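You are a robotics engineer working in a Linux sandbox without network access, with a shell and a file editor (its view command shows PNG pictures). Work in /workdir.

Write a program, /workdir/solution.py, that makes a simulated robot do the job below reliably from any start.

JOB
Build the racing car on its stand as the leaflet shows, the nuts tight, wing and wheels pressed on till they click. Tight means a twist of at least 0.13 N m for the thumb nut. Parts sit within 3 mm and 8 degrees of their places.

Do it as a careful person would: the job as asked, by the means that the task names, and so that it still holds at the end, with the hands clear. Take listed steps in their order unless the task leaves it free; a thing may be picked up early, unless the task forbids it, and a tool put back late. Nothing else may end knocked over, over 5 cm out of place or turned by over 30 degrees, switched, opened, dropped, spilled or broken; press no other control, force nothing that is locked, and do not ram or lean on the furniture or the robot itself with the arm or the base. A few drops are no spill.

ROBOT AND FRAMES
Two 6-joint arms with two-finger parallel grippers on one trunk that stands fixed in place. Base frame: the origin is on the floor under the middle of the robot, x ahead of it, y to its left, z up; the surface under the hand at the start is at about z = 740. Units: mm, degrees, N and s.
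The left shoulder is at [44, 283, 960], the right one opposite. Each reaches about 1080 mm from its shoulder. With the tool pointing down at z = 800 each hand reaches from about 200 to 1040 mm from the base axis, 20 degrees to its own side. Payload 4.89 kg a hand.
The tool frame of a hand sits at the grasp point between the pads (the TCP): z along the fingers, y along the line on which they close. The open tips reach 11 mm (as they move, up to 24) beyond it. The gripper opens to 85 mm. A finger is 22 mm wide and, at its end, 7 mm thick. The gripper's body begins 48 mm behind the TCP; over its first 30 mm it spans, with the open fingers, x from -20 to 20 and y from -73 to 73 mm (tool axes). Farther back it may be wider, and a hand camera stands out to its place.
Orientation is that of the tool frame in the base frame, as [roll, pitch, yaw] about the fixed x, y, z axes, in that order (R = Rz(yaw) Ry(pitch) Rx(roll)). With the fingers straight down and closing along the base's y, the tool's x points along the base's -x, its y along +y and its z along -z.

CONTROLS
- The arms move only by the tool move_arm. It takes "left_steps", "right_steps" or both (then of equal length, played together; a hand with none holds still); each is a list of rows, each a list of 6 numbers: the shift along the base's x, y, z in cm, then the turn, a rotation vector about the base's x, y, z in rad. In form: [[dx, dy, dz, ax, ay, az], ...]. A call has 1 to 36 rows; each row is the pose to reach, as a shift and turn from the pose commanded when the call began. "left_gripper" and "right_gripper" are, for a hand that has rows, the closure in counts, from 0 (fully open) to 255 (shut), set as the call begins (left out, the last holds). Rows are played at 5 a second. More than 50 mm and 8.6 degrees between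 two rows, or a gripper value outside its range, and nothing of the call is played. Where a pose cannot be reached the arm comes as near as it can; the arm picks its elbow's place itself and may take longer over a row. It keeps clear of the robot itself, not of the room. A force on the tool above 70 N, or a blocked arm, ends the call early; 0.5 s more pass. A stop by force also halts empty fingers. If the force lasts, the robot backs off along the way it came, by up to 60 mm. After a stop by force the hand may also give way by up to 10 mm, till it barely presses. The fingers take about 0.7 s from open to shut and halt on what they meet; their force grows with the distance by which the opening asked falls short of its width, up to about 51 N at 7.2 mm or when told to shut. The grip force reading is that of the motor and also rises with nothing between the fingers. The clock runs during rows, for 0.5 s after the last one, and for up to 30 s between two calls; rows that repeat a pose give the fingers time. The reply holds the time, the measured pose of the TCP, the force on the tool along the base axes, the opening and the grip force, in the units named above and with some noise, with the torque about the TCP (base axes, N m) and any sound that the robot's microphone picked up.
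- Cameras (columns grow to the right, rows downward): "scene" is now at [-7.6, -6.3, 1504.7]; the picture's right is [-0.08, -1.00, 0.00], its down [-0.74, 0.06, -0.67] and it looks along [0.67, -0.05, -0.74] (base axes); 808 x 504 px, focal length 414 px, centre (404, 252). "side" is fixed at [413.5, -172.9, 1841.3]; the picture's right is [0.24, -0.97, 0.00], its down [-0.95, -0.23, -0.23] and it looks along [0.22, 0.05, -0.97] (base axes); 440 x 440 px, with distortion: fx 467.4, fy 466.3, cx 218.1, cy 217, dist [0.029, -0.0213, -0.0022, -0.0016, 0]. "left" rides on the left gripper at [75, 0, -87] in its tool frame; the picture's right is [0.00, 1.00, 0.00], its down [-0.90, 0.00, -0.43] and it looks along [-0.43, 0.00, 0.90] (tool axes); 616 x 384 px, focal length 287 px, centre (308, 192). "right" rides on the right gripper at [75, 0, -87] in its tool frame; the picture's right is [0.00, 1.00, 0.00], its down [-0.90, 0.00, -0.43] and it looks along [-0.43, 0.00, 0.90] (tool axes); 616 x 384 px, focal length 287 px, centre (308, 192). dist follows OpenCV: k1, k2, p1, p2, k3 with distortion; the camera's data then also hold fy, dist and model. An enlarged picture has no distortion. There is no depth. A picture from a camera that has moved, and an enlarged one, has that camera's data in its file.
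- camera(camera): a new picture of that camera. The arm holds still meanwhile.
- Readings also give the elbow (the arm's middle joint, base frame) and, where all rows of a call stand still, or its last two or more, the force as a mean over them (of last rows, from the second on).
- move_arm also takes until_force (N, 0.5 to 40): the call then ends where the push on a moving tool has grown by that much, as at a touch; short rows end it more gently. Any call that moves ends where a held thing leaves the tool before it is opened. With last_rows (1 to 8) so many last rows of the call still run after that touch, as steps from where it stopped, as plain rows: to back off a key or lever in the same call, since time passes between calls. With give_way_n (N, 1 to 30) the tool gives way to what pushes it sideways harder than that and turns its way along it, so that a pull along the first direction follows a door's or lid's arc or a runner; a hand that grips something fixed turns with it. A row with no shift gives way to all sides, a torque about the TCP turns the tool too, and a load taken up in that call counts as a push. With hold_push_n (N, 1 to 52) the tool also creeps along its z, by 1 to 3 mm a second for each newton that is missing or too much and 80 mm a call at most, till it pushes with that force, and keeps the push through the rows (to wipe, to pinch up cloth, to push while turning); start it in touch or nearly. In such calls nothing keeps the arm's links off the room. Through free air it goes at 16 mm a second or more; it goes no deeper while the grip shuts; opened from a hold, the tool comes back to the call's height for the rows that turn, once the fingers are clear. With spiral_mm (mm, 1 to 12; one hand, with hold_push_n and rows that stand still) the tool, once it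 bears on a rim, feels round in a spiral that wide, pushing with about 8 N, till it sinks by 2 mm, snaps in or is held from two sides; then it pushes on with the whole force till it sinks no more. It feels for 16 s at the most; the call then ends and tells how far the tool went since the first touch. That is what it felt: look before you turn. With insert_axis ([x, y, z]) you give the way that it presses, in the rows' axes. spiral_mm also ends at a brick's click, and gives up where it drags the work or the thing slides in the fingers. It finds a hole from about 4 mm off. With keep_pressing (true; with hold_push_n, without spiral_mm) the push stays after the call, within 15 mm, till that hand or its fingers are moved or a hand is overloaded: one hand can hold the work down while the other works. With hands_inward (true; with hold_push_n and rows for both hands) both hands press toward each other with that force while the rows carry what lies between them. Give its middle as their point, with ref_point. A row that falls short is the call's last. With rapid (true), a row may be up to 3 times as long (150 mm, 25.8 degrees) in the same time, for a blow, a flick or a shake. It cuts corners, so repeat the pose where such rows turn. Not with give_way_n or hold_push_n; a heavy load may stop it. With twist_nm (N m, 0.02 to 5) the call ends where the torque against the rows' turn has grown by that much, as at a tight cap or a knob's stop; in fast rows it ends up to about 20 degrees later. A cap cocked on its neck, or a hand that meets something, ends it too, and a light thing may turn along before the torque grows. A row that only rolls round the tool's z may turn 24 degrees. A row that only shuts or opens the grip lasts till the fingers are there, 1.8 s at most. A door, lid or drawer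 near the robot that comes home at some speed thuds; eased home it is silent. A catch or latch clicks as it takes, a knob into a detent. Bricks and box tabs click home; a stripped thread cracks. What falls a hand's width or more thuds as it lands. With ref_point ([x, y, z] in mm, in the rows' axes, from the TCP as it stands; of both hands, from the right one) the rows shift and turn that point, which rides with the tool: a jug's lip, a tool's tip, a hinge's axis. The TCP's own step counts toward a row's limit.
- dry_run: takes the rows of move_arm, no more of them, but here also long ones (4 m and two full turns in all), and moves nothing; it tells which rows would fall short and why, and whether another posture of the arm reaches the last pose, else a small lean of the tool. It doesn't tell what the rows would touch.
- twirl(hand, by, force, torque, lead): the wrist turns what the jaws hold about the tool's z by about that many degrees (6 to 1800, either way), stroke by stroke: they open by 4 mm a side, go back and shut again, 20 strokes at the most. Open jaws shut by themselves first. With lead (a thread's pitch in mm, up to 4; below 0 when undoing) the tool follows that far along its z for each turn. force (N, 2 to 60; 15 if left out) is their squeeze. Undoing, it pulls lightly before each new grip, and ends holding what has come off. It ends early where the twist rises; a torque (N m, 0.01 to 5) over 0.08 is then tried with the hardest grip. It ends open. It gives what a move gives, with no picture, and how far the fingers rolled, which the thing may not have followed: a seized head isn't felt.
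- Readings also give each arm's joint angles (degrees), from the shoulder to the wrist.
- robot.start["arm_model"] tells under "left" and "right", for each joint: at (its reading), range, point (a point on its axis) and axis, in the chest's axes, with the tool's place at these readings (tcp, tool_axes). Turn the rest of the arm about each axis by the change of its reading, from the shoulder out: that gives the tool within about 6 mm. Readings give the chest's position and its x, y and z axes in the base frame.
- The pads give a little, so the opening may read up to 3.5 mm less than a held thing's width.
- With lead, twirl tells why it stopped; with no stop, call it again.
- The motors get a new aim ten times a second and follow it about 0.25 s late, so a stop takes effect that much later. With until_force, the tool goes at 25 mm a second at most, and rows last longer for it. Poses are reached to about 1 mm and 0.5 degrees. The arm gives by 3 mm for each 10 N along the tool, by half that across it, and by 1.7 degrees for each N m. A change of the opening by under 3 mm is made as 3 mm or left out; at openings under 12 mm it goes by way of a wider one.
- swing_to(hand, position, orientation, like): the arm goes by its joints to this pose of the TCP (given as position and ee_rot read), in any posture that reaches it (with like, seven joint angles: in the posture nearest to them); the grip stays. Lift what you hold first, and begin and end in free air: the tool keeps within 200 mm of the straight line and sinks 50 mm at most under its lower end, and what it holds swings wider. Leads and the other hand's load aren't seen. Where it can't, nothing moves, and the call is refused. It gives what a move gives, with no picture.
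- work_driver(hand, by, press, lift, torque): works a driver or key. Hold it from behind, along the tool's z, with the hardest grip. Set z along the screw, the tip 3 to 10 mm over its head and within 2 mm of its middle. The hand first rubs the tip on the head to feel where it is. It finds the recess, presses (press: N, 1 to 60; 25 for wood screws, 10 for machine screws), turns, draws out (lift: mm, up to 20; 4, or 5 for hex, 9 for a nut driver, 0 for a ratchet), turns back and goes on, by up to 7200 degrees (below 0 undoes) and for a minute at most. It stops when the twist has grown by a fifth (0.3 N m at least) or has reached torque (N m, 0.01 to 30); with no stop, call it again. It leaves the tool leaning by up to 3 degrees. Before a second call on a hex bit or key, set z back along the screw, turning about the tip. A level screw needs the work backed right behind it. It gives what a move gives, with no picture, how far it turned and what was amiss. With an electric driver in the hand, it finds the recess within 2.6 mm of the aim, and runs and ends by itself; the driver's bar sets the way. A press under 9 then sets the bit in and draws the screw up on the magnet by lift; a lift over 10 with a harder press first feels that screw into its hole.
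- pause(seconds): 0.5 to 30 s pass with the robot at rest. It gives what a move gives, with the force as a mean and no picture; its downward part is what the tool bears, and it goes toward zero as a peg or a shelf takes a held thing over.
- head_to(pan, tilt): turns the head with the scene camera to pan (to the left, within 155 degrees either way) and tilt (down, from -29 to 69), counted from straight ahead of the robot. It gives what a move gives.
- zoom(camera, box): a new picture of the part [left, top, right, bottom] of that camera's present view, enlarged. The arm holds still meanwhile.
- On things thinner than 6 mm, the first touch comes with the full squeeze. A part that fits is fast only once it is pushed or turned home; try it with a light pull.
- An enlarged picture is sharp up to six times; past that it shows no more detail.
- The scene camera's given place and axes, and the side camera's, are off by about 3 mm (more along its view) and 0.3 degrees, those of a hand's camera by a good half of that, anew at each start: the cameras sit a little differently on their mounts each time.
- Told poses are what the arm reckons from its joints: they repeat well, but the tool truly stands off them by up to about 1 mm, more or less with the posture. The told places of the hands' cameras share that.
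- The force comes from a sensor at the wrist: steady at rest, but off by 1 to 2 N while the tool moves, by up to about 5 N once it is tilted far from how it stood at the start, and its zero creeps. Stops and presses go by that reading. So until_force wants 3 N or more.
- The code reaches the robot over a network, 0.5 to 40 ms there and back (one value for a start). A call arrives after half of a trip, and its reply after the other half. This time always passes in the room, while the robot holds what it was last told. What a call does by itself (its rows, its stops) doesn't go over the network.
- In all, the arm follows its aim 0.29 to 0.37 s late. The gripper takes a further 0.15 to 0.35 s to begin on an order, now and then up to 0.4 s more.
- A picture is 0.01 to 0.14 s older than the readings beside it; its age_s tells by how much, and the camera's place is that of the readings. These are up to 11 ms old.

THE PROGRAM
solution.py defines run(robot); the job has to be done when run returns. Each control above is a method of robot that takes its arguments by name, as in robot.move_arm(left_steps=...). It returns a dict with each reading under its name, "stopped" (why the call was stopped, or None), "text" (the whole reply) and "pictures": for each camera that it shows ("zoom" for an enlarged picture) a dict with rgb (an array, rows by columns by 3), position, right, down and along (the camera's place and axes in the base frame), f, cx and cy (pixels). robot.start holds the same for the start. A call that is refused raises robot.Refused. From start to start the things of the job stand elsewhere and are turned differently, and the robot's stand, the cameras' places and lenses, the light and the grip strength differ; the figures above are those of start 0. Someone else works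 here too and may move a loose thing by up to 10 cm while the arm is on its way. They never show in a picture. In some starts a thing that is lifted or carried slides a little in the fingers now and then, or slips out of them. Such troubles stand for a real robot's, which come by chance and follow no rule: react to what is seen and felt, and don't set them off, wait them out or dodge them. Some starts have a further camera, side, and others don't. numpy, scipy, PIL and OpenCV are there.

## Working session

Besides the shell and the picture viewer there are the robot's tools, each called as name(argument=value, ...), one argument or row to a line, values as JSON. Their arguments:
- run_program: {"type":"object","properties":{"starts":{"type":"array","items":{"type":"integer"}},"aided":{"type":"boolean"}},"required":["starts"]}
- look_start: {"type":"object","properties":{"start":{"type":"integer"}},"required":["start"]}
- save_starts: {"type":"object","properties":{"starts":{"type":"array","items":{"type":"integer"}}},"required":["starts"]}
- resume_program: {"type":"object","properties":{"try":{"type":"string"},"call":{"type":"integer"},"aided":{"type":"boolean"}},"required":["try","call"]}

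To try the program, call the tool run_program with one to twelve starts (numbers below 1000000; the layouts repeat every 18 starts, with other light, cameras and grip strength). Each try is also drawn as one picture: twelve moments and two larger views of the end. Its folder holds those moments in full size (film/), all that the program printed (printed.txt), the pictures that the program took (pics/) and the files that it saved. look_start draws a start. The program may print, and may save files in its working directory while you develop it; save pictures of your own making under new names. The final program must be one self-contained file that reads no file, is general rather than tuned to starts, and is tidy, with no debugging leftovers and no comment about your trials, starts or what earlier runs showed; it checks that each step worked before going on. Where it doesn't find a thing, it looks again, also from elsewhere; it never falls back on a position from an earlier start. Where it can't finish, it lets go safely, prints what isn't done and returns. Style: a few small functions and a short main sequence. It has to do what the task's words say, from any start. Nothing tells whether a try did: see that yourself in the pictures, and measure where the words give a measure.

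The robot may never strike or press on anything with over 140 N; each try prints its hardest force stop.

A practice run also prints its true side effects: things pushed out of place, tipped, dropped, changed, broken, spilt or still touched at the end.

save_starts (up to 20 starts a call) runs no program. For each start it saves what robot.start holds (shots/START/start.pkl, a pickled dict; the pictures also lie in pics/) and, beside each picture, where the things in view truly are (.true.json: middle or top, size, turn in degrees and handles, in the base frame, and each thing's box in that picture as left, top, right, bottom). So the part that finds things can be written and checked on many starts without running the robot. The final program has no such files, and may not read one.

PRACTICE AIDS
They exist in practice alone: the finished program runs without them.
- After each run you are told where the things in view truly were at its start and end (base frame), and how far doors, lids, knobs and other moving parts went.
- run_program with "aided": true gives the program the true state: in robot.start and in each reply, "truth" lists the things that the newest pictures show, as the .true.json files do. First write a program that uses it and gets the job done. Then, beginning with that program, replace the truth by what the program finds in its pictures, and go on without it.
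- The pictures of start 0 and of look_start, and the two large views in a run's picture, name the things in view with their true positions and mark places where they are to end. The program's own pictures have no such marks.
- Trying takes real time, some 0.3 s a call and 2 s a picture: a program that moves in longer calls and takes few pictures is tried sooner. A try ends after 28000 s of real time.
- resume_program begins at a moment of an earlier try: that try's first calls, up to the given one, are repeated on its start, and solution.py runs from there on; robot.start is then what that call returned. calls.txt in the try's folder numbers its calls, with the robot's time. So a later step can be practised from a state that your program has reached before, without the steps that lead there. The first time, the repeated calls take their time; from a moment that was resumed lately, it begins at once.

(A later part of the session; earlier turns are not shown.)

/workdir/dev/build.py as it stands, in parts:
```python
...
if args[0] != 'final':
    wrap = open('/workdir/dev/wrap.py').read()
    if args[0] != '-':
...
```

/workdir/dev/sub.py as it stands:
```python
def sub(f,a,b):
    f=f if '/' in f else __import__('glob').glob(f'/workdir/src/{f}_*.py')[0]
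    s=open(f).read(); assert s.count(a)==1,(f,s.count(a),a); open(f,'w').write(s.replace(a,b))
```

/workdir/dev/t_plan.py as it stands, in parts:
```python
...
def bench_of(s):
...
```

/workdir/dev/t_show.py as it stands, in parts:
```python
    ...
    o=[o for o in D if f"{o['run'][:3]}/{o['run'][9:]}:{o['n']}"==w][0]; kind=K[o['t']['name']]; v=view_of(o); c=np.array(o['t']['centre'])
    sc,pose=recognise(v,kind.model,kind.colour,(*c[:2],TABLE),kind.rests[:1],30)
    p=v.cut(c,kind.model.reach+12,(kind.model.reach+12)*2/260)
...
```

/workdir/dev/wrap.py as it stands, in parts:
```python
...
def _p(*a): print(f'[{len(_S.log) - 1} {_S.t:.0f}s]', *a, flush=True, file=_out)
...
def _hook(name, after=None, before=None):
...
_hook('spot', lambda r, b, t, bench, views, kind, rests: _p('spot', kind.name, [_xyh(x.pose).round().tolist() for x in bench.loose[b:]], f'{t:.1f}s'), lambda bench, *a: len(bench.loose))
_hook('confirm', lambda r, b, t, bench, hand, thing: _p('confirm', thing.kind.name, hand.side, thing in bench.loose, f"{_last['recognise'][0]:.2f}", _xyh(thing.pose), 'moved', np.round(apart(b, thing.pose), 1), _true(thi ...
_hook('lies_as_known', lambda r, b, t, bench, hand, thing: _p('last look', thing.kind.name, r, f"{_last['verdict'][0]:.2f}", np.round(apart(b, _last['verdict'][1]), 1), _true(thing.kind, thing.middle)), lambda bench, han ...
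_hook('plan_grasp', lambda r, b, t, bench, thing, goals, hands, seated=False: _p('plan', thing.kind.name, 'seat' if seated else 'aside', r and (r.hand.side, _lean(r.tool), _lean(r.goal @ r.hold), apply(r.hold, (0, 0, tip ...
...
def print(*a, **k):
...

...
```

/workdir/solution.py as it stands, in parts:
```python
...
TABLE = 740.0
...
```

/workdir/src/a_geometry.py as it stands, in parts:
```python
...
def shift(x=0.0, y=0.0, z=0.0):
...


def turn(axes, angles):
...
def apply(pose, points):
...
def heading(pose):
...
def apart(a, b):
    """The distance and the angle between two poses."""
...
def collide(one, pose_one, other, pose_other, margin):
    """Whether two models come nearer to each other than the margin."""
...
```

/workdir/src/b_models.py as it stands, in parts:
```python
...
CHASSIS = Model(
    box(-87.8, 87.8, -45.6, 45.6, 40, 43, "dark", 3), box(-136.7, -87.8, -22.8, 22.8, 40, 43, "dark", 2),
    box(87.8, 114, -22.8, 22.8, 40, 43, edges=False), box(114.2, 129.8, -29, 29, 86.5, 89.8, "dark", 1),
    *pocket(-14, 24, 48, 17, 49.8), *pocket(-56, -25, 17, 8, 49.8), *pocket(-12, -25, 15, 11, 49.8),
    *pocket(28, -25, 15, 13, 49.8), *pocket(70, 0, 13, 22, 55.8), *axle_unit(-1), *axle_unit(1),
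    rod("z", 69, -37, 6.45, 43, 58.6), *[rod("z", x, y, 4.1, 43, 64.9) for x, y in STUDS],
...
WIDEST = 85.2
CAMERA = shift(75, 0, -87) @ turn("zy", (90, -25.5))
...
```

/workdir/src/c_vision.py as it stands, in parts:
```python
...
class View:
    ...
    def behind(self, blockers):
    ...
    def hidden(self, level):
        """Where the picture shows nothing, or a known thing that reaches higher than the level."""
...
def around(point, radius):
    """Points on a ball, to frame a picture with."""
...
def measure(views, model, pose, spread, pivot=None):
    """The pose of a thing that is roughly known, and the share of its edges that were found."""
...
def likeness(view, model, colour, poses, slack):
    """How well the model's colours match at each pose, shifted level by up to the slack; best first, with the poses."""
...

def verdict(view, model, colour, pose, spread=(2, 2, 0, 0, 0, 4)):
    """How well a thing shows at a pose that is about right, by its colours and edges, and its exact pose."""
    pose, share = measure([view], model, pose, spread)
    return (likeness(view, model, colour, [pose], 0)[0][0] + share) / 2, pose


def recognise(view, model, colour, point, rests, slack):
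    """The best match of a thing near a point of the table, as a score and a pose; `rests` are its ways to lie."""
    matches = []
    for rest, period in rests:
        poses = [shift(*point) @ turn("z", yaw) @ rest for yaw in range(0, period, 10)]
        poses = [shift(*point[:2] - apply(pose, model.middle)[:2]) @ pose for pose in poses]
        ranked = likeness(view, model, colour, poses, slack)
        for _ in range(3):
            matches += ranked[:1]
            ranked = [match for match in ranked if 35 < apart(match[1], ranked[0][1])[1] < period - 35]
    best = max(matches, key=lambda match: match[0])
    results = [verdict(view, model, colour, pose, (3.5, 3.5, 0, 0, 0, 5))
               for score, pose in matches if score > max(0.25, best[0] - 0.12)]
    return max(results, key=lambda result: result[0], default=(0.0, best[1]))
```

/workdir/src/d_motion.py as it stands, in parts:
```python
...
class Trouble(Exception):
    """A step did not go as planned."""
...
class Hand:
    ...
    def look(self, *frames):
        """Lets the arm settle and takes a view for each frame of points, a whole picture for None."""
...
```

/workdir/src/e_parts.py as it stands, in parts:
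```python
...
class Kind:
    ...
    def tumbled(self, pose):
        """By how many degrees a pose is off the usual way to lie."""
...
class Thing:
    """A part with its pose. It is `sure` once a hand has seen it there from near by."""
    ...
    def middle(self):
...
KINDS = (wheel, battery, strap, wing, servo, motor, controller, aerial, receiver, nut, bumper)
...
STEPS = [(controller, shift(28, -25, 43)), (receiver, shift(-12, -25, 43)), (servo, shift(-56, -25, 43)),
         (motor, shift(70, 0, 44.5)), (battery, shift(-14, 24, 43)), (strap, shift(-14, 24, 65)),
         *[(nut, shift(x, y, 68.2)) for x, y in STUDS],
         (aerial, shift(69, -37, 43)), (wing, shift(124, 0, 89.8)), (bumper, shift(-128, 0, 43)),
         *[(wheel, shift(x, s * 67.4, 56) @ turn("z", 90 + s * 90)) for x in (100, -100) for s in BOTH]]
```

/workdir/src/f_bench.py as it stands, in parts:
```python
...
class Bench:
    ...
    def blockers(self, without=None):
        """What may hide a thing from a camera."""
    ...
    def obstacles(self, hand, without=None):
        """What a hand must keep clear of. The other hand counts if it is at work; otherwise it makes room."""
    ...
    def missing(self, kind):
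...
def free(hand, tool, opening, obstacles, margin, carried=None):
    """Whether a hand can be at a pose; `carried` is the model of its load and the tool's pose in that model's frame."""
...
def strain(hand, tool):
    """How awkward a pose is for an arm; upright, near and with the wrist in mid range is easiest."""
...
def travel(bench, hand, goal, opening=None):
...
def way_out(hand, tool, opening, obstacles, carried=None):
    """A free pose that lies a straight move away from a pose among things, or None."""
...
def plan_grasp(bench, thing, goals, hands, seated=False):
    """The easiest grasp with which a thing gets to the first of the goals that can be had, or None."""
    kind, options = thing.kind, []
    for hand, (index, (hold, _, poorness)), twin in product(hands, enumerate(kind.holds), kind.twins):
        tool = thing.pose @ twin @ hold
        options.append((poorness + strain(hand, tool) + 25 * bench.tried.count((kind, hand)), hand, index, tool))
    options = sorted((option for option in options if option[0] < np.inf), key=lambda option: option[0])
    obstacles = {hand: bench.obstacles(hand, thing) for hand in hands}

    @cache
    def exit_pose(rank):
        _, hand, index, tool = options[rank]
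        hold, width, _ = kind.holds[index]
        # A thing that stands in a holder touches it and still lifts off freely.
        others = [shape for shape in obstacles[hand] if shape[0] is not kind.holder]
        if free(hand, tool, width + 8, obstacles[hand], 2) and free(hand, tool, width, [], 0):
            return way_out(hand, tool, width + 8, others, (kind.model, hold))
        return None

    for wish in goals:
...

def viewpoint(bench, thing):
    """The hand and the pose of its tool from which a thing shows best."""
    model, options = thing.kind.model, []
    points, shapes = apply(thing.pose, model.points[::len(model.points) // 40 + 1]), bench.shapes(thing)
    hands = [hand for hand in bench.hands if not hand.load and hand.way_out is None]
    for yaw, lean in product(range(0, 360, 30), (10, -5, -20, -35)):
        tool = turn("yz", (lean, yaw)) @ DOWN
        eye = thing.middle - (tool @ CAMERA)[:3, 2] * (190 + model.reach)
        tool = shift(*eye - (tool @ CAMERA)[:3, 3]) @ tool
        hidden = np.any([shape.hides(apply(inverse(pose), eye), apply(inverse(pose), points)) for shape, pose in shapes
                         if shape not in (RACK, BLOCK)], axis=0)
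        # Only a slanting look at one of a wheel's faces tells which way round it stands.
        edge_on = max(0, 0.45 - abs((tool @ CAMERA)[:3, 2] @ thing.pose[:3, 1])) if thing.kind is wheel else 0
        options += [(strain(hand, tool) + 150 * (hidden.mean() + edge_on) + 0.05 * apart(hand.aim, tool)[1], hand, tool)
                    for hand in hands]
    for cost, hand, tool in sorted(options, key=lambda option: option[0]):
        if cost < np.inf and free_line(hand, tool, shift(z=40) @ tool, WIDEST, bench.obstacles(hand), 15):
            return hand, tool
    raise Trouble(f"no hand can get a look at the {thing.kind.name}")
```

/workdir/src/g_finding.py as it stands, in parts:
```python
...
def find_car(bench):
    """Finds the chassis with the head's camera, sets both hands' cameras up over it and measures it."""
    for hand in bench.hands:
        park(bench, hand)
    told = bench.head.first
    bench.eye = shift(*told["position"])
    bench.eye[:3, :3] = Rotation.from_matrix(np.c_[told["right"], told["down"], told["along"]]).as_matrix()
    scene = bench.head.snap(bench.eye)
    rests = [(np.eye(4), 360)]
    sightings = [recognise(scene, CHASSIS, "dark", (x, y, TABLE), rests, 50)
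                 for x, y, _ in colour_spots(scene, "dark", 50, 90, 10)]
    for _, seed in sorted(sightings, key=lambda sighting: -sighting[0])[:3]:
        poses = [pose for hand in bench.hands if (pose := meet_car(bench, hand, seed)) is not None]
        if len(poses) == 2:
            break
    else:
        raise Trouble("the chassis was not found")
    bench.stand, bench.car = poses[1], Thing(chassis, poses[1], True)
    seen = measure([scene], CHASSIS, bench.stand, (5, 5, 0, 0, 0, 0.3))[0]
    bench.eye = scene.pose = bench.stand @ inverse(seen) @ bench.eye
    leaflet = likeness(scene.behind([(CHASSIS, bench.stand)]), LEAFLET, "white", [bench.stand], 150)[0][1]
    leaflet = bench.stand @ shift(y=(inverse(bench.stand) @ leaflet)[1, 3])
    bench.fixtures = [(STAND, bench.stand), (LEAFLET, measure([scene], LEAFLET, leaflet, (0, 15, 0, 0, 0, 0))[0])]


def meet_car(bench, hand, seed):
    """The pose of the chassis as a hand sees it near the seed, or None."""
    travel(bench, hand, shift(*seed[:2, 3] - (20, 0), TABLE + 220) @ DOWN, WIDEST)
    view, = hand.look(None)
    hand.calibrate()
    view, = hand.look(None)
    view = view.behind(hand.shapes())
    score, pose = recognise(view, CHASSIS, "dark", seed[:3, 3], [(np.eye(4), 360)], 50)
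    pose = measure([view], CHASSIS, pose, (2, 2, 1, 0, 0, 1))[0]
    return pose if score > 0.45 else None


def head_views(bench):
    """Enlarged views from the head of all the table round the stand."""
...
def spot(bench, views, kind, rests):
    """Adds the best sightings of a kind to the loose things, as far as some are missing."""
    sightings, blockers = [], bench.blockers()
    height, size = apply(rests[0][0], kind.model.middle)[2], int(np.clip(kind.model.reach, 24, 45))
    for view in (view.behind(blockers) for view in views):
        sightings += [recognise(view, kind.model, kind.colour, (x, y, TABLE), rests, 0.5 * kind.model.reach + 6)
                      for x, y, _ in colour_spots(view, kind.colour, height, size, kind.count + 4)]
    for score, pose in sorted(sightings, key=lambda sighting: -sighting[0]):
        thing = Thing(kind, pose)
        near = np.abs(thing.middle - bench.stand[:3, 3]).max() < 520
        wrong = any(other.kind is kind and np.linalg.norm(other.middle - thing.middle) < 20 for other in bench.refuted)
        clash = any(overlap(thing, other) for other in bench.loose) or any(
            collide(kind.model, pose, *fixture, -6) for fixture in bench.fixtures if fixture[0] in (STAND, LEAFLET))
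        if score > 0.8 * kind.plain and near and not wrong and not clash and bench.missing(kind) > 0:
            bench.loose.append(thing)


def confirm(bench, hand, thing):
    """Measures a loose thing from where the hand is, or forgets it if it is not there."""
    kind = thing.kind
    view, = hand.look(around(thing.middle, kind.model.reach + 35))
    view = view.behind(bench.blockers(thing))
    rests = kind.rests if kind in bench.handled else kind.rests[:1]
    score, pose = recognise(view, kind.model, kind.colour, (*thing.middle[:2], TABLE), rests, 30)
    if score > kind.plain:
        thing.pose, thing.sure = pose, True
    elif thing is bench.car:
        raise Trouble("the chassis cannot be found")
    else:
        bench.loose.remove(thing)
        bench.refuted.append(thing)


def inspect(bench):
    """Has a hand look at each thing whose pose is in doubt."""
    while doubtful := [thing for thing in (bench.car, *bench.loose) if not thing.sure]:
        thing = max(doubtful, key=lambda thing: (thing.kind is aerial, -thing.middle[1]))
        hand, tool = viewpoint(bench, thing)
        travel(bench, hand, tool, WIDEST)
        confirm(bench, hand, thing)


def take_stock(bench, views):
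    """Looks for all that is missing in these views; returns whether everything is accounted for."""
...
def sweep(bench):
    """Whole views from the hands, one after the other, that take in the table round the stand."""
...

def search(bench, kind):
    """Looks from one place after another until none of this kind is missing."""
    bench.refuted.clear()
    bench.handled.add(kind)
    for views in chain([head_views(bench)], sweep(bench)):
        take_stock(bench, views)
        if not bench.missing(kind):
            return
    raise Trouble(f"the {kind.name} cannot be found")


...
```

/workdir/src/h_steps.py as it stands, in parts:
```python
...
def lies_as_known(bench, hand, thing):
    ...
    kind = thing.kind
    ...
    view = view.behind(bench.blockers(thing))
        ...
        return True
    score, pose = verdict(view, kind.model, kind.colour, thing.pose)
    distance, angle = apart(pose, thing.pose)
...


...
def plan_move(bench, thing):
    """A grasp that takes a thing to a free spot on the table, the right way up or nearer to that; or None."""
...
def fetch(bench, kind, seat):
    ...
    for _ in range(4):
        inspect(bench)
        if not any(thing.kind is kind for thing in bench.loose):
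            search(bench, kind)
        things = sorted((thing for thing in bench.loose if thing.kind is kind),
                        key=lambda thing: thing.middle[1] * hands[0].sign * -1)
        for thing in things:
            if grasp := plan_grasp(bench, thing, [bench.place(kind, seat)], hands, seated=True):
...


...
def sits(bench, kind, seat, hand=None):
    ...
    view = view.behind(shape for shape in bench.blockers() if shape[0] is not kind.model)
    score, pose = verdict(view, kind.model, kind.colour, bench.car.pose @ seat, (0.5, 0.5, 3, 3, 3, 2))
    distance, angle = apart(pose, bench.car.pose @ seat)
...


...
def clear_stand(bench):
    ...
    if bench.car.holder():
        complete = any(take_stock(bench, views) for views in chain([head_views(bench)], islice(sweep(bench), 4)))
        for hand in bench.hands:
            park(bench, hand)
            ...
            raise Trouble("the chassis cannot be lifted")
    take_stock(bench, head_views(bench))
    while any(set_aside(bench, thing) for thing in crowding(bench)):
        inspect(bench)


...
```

View /tmp/a.png

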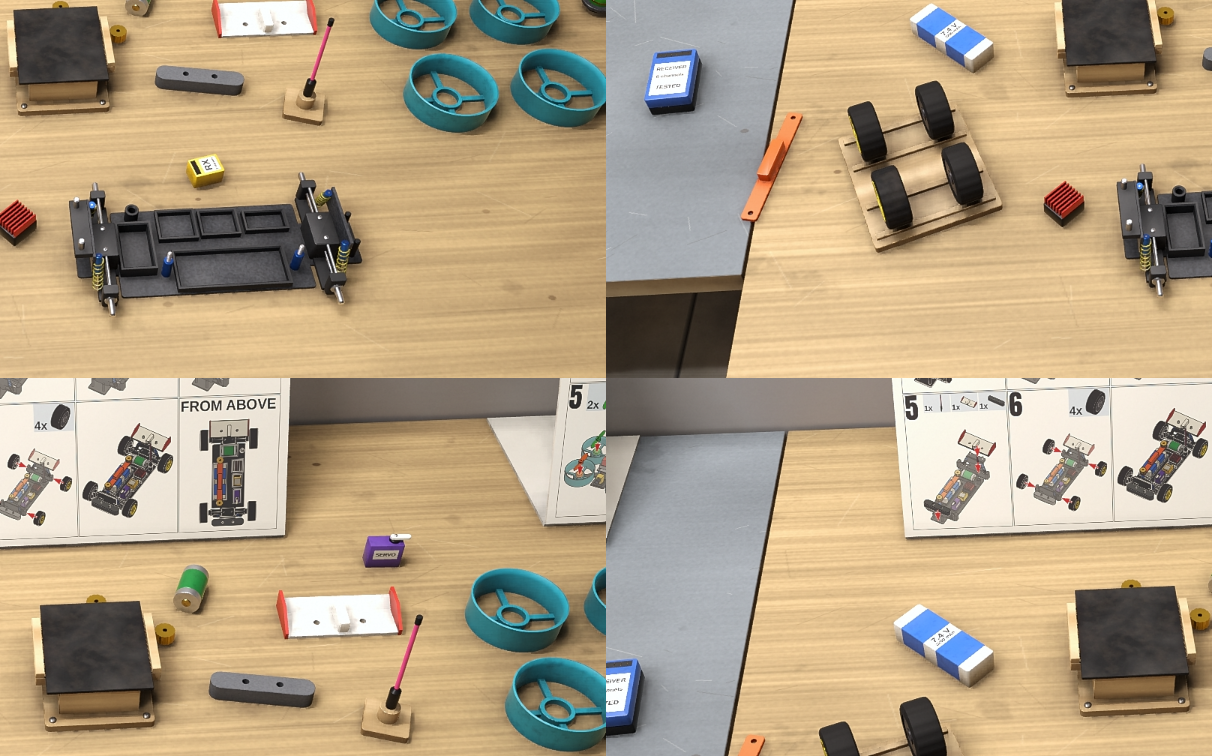

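```bash
cd /workdir/dev; PYTHONPATH=. python3 - <<'E'
from sub import sub
# verdict / recognise over several views
sub('c','''def verdict(view, model, colour, pose, spread=(2, 2, 0, 0, 0, 4)):
    """How well a thing shows at a pose that is about right, by its colours and edges, and its exact pose."""
    pose, share = measure([view], model, pose, spread)
    return (likeness(view, model, colour, [pose], 0)[0][0] + share) / 2, pose


def recognise(view, model, colour, point, rests, slack):
    """The best match of a thing near a point of the table, as a score and a pose; `rests` are its ways to lie."""
    matches = []
    for rest, period in rests:
        poses = [shift(*point) @ turn("z", yaw) @ rest for yaw in range(0, period, 10)]
        poses = [shift(*point[:2] - apply(pose, model.middle)[:2]) @ pose for pose in poses]
        ranked = likeness(view, model, colour, poses, slack)''','''def verdict(views, model, colour, pose, spread=(2, 2, 0, 0, 0, 4)):
    """How well a thing shows at a pose that is about right, by its colours and edges, and its exact pose."""
    pose, share = measure(views, model, pose, spread)
    return np.mean([likeness(view, model, colour, [pose], 0)[0][0] + share for view in views]) / 2, pose


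def recognise(views, model, colour, point, rests, slack):
    """The best match of a thing near a point of the table, as a score and a pose; `rests` are its ways to lie."""
    matches = []
    for rest, period in rests:
        poses = [shift(*point) @ turn("z", yaw) @ rest for yaw in range(0, period, 10)]
        poses = [shift(*point[:2] - apply(pose, model.middle)[:2]) @ pose for pose in poses]
        ranked = likeness(views[0], model, colour, poses, slack)''')
sub('c','results = [verdict(view, model','results = [verdict(views, model')
sub('g','recognise(scene, CHASSIS','recognise([scene], CHASSIS')
sub('g','score, pose = recognise(view, CHASSIS','score, pose = recognise([view], CHASSIS')
sub('g','sightings += [recognise(view, kind.model, kind.colour, (x, y, TABLE), rests, 0.5 * kind.model.reach + 6)','sightings += [recognise([view], kind.model, kind.colour, (x, y, TABLE), rests, 0.5 * kind.model.reach + 6)')
sub('h','score, pose = verdict(view, kind.model, kind.colour, thing.pose)','score, pose = verdict([view], kind.model, kind.colour, thing.pose)')
sub('h','score, pose = verdict(view, kind.model, kind.colour, bench.car.pose @ seat','score, pose = verdict([view], kind.model, kind.colour, bench.car.pose @ seat')
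sub('g','''def confirm(bench, hand, thing):
    """Measures a loose thing from where the hand is, or forgets it if it is not there."""
    kind = thing.kind
    view, = hand.look(around(thing.middle, kind.model.reach + 35))
    view = view.behind(bench.blockers(thing))
    rests = kind.rests if kind in bench.handled else kind.rests[:1]
    score, pose = recognise(view, kind.model, kind.colour, (*thing.middle[:2], TABLE), rests, 30)
''','''def confirm(bench, thing):
    """Has a hand measure a loose thing, from two sides if it may have tumbled; forgets it if it is not there."""
    kind, views = thing.kind, []
    for _ in range(2 if kind in bench.handled else 1):
        hand, tool = viewpoint(bench, thing, views)
        travel(bench, hand, tool, WIDEST)
        view, = hand.look(around(thing.middle, kind.model.reach + 35))
        views.append(view.behind(bench.blockers(thing)))
    rests = kind.rests if kind in bench.handled else kind.rests[:1]
    score, pose = recognise(views, kind.model, kind.colour, (*thing.middle[:2], TABLE), rests, 30)
''')
sub('g','''        thing = max(doubtful, key=lambda thing: (thing.kind is aerial, -thing.middle[1]))
        hand, tool = viewpoint(bench, thing)
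        travel(bench, hand, tool, WIDEST)
        confirm(bench, hand, thing)
''','''        confirm(bench, max(doubtful, key=lambda thing: (thing.kind is aerial, -thing.middle[1])))
''')
sub('g','''def search(bench, kind):
    """Looks from one place after another until none of this kind is missing."""
    bench.refuted.clear()
    bench.handled.add(kind)
    for views in chain([head_views(bench)], sweep(bench)):
        take_stock(bench, views)
        if not bench.missing(kind):
            return
    raise Trouble(f"the {kind.name} cannot be found")
''','''def survey(bench, most=None):
    """Looks from one place after another until everything is accounted for; returns whether it is."""
    bench.refuted.clear()
    return any(take_stock(bench, views) for views in chain([head_views(bench)], islice(sweep(bench), most)))


def search(bench, kind):
    """The loose things of a kind; if none is known, it looks for them in all ways to lie."""
    inspect(bench)
    if not any(thing.kind is kind for thing in bench.loose):
        bench.handled.add(kind)
        survey(bench)
    if things := [thing for thing in bench.loose if thing.kind is kind]:
        return things
    raise Trouble(f"the {kind.name} cannot be found")
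''')
sub('h','''        inspect(bench)
        if not any(thing.kind is kind for thing in bench.loose):
            search(bench, kind)
        things = sorted((thing for thing in bench.loose if thing.kind is kind),
                        key=lambda thing: thing.middle[1] * hands[0].sign * -1)
''','''        things = sorted(search(bench, kind), key=lambda thing: -hands[0].sign * thing.middle[1])
''')
sub('h','''        complete = any(take_stock(bench, views) for views in chain([head_views(bench)], islice(sweep(bench), 4)))
''','''        complete = survey(bench, 4)
''')
sub('h','''    take_stock(bench, head_views(bench))
    while any(''','''    survey(bench)
    while any(''')
sub('f','''def viewpoint(bench, thing):
    """The hand and the pose of its tool from which a thing shows best."""''','''def viewpoint(bench, thing, earlier=()):
    """The hand and the pose of its tool from which a thing shows best, well to the side of the earlier views."""''')
sub('f','''        options += [(strain(hand, tool) + 150 * (hidden.mean() + edge_on) + 0.05 * apart(hand.aim, tool)[1], hand, tool)
                    for hand in hands]''','''        same = any(view.pose[:3, 2] @ (tool @ CAMERA)[:3, 2] > 0.85 for view in earlier)
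        cost = 150 * (hidden.mean() + edge_on + same)
        options += [(cost + strain(hand, tool) + 0.05 * apart(hand.aim, tool)[1] + 0.02 * apart(hand.aim, tool)[0],
                     hand, tool) for hand in hands]''')
sub('f','''        # A thing that stands in a holder touches it and still lifts off freely.
        others = [shape for shape in obstacles[hand] if shape[0] is not kind.holder]
        if free(hand, tool, width + 8, obstacles[hand], 2) and free(hand, tool, width, [], 0):
            return way_out(hand, tool, width + 8, others, (kind.model, hold))''','''        if free(hand, tool, width + 8, obstacles[hand], 2) and free(hand, tool, width, [], 0):
            return way_out(hand, tool, width + 8, untouched[hand], (kind.model, hold))''')
sub('f','''    obstacles = {hand: bench.obstacles(hand, thing) for hand in hands}
''','''    obstacles = {hand: bench.obstacles(hand, thing) for hand in hands}
    # A thing lifts freely off what it stands in or leans against.
    untouched = {hand: [shape for shape in obstacles[hand] if not collide(kind.model, thing.pose, *shape, 2)]
                 for hand in hands}
''')
sub('/workdir/dev/wrap.py',"_hook('confirm', lambda r, b, t, bench, hand, thing: _p('confirm', thing.kind.name, hand.side, thing in bench.loose,","_hook('confirm', lambda r, b, t, bench, thing: _p('confirm', thing.kind.name, round(thing.kind.tumbled(thing.pose)), thing.sure,")
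sub('/workdir/dev/wrap.py',"lambda bench, hand, thing: thing.pose)\n_hook('lies","lambda bench, thing: thing.pose)\n_hook('lies")
sub('/workdir/dev/t_rec.py','recognise(v,','recognise([v],'); sub('/workdir/dev/t_show.py','recognise(v,','recognise([v],')
E
cat > t_flip.py <<'E'
"""each kind in each rest on an empty table: chain of moves to the seat"""
import sys; args=sys.argv[1:]; sys.argv=sys.argv[:1]
from t_plan import *
import lib
def fake_spots(bench,kind,ways,most):
    shapes, margin = bench.shapes() + [(CHASSIS, bench.stand)], 32
    places = sorted(product(range(-380, 40, 20), range(-320, 321, 20)), key=lambda p: np.hypot(p[0] + 150, 0.8 * p[1]))
    for way in ways:
        poses = (shift(*bench.stand[:2, 3] + place, TABLE) @ turn("z", yaw) @ way for place, yaw in product(places, (0, 90, -90, 180, 45, -45, 135, -135)))
        yield from islice(filter(lambda pose: not any(collide(kind.model, pose, *shape, margin) for shape in shapes), poses), most)
lib.free_spots=fake_spots
lean=lambda T:round(np.degrees(np.arccos(min(1,-T[2,2]))))
def settle(kind,pose):
    rest=max((r for r,_ in kind.rests[bool(kind.holder):]),key=lambda r:max((r@t)[2,:3]@pose[2,:3] for t in kind.twins))
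    return rest
for kind in KINDS:
    if args and not any(a in kind.name for a in args): continue
    i=[k for k,_ in STEPS].index(kind); seat=STEPS[i][1]
    for ri,(rest,_) in enumerate(kind.rests):
        if ri==0: continue
        res=[]; t0=time.time()
        for (x,y),yaw in (((560,-200),20),((760,200),115)):
            b=bench_of(9); b.fitted=STEPS[:i]; t=Thing(kind,shift(x,y,740)@turn('z',yaw)@rest,True); b.loose=[t]; out=''
            hands=[h for h in b.hands if kind is not wheel or h.sign*seat[1,3]>0]
            for step in range(5):
                if g:=plan_grasp(b,t,[b.car.pose@seat],hands,True): out+=f'OK{lean(g.tool)}/{lean(g.goal@g.hold)}'; break
                g=plan_move(b,t)
                if not g: out+='STUCK'; break
                low=apply(g.goal,kind.model.corners)[:,2].min()-740
                out+=f'{round(kind.tumbled(t.pose))}>{round(kind.tumbled(g.goal))}({lean(g.tool)}/{lean(g.goal@g.hold)}{f" h{low:.0f}" if low>1 else ""}) '
                if low>1:
                    better=[r for r,_ in kind.rests[bool(kind.holder):] if kind.tumbled(r)<kind.tumbled(t.pose)-30]
                    r=max(better,key=lambda r:max((r@tw)[2,:3]@g.goal[2,:3] for tw in kind.twins))
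                    t.pose=shift(*g.goal[:2,3],740)@turn('z',heading(g.goal))@r
                else: t.pose=g.goal
            else: out+='LOOP'
            res.append(out)
        print(kind.name,ri,' || '.join(res),f'{time.time()-t0:.0f}s',flush=True)
E
export OMP_NUM_THREADS=1; (timeout 560 python3 t_flip.py wheel battery strap wing servo > /tmp/f1.txt 2>&1 &) ; timeout 560 python3 t_flip.py motor controller aerial receiver nut bumper > /tmp/f2.txt 2>&1; sleep 5; cat /tmp/f1.txt /tmp/f2.txt
```

```text
Traceback (most recent call last):
  File "/workdir/dev/t_flip.py", line 23, in <module>
    b=bench_of(9); b.fitted=STEPS[:i]; t=Thing(kind,shift(x,y,740)@turn('z',yaw)@rest,True); b.loose=[t]; out=''
  File "/workdir/dev/t_plan.py", line 8, in bench_of
    v=b.head.view(L[0],np.eye(4)); t=L[0]; v.pose=shift(*t['position']); v.pose[:3,:3]=np.c_[t['right'],t['down'],t['along']]
  File "/workdir/src/c_vision.py", line 98, in view
    rgb = picture["rgb"].astype(np.float32)
          ~~~~~~~^^^^^^^
TypeError: tuple indices must be integers or slices, not str
Traceback (most recent call last):
  File "/workdir/dev/t_flip.py", line 23, in <module>
    b=bench_of(9); b.fitted=STEPS[:i]; t=Thing(kind,shift(x,y,740)@turn('z',yaw)@rest,True); b.loose=[t]; out=''
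  File "/workdir/dev/t_plan.py", line 8, in bench_of
    v=b.head.view(L[0],np.eye(4)); t=L[0]; v.pose=shift(*t['position']); v.pose[:3,:3]=np.c_[t['right'],t['down'],t['along']]
  File "/workdir/src/c_vision.py", line 98, in view
    rgb = picture["rgb"].astype(np.float32)
          ~~~~~~~^^^^^^^
TypeError: tuple indices must be integers or slices, not str
```

```bash
cd /workdir; wc -l src/*; ls dev; ls runs | tail -20
```

```text
  176 src/a_geometry.py
  106 src/b_models.py
  276 src/c_vision.py
  169 src/d_motion.py
  122 src/e_parts.py
  229 src/f_bench.py
  188 src/g_finding.py
  351 src/h_steps.py
 1617 total
ba.py
build.py
cal.pkl
cal2.pkl
calls.py
dimfit.py
e1.py
e2.py
fit_chassis.py
fit_parts.py
jumps.py
lg.sh
lib.py
mont.py
pic.py
rec.pkl
replay.py
slips.py
snap.py
sub.py
t1.py
t2.py
t3.py
t4.py
t5.py
t6.py
t7.py
t8.py
t9.py
t_cal.py
t_chassis.py
t_det.py
t_det2.py
t_fing.py
t_flip.py
t_lay.py
t_plan.py
t_rec.py
t_show.py
tr.py
wrap.py
x1.py
x2.py
x3.py
x4.py
x5.py
x6.py
xc.py
xlib.py
025_start31
026_start9
027_start9
028_start9
029_start9
030_start9
031_start9
032_start9
033_start9
034_start9
035_start9
036_start9
037_start9
038_start9
039_start9
040_start9
041_start9
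042_start9
043_start9
044_start9
```

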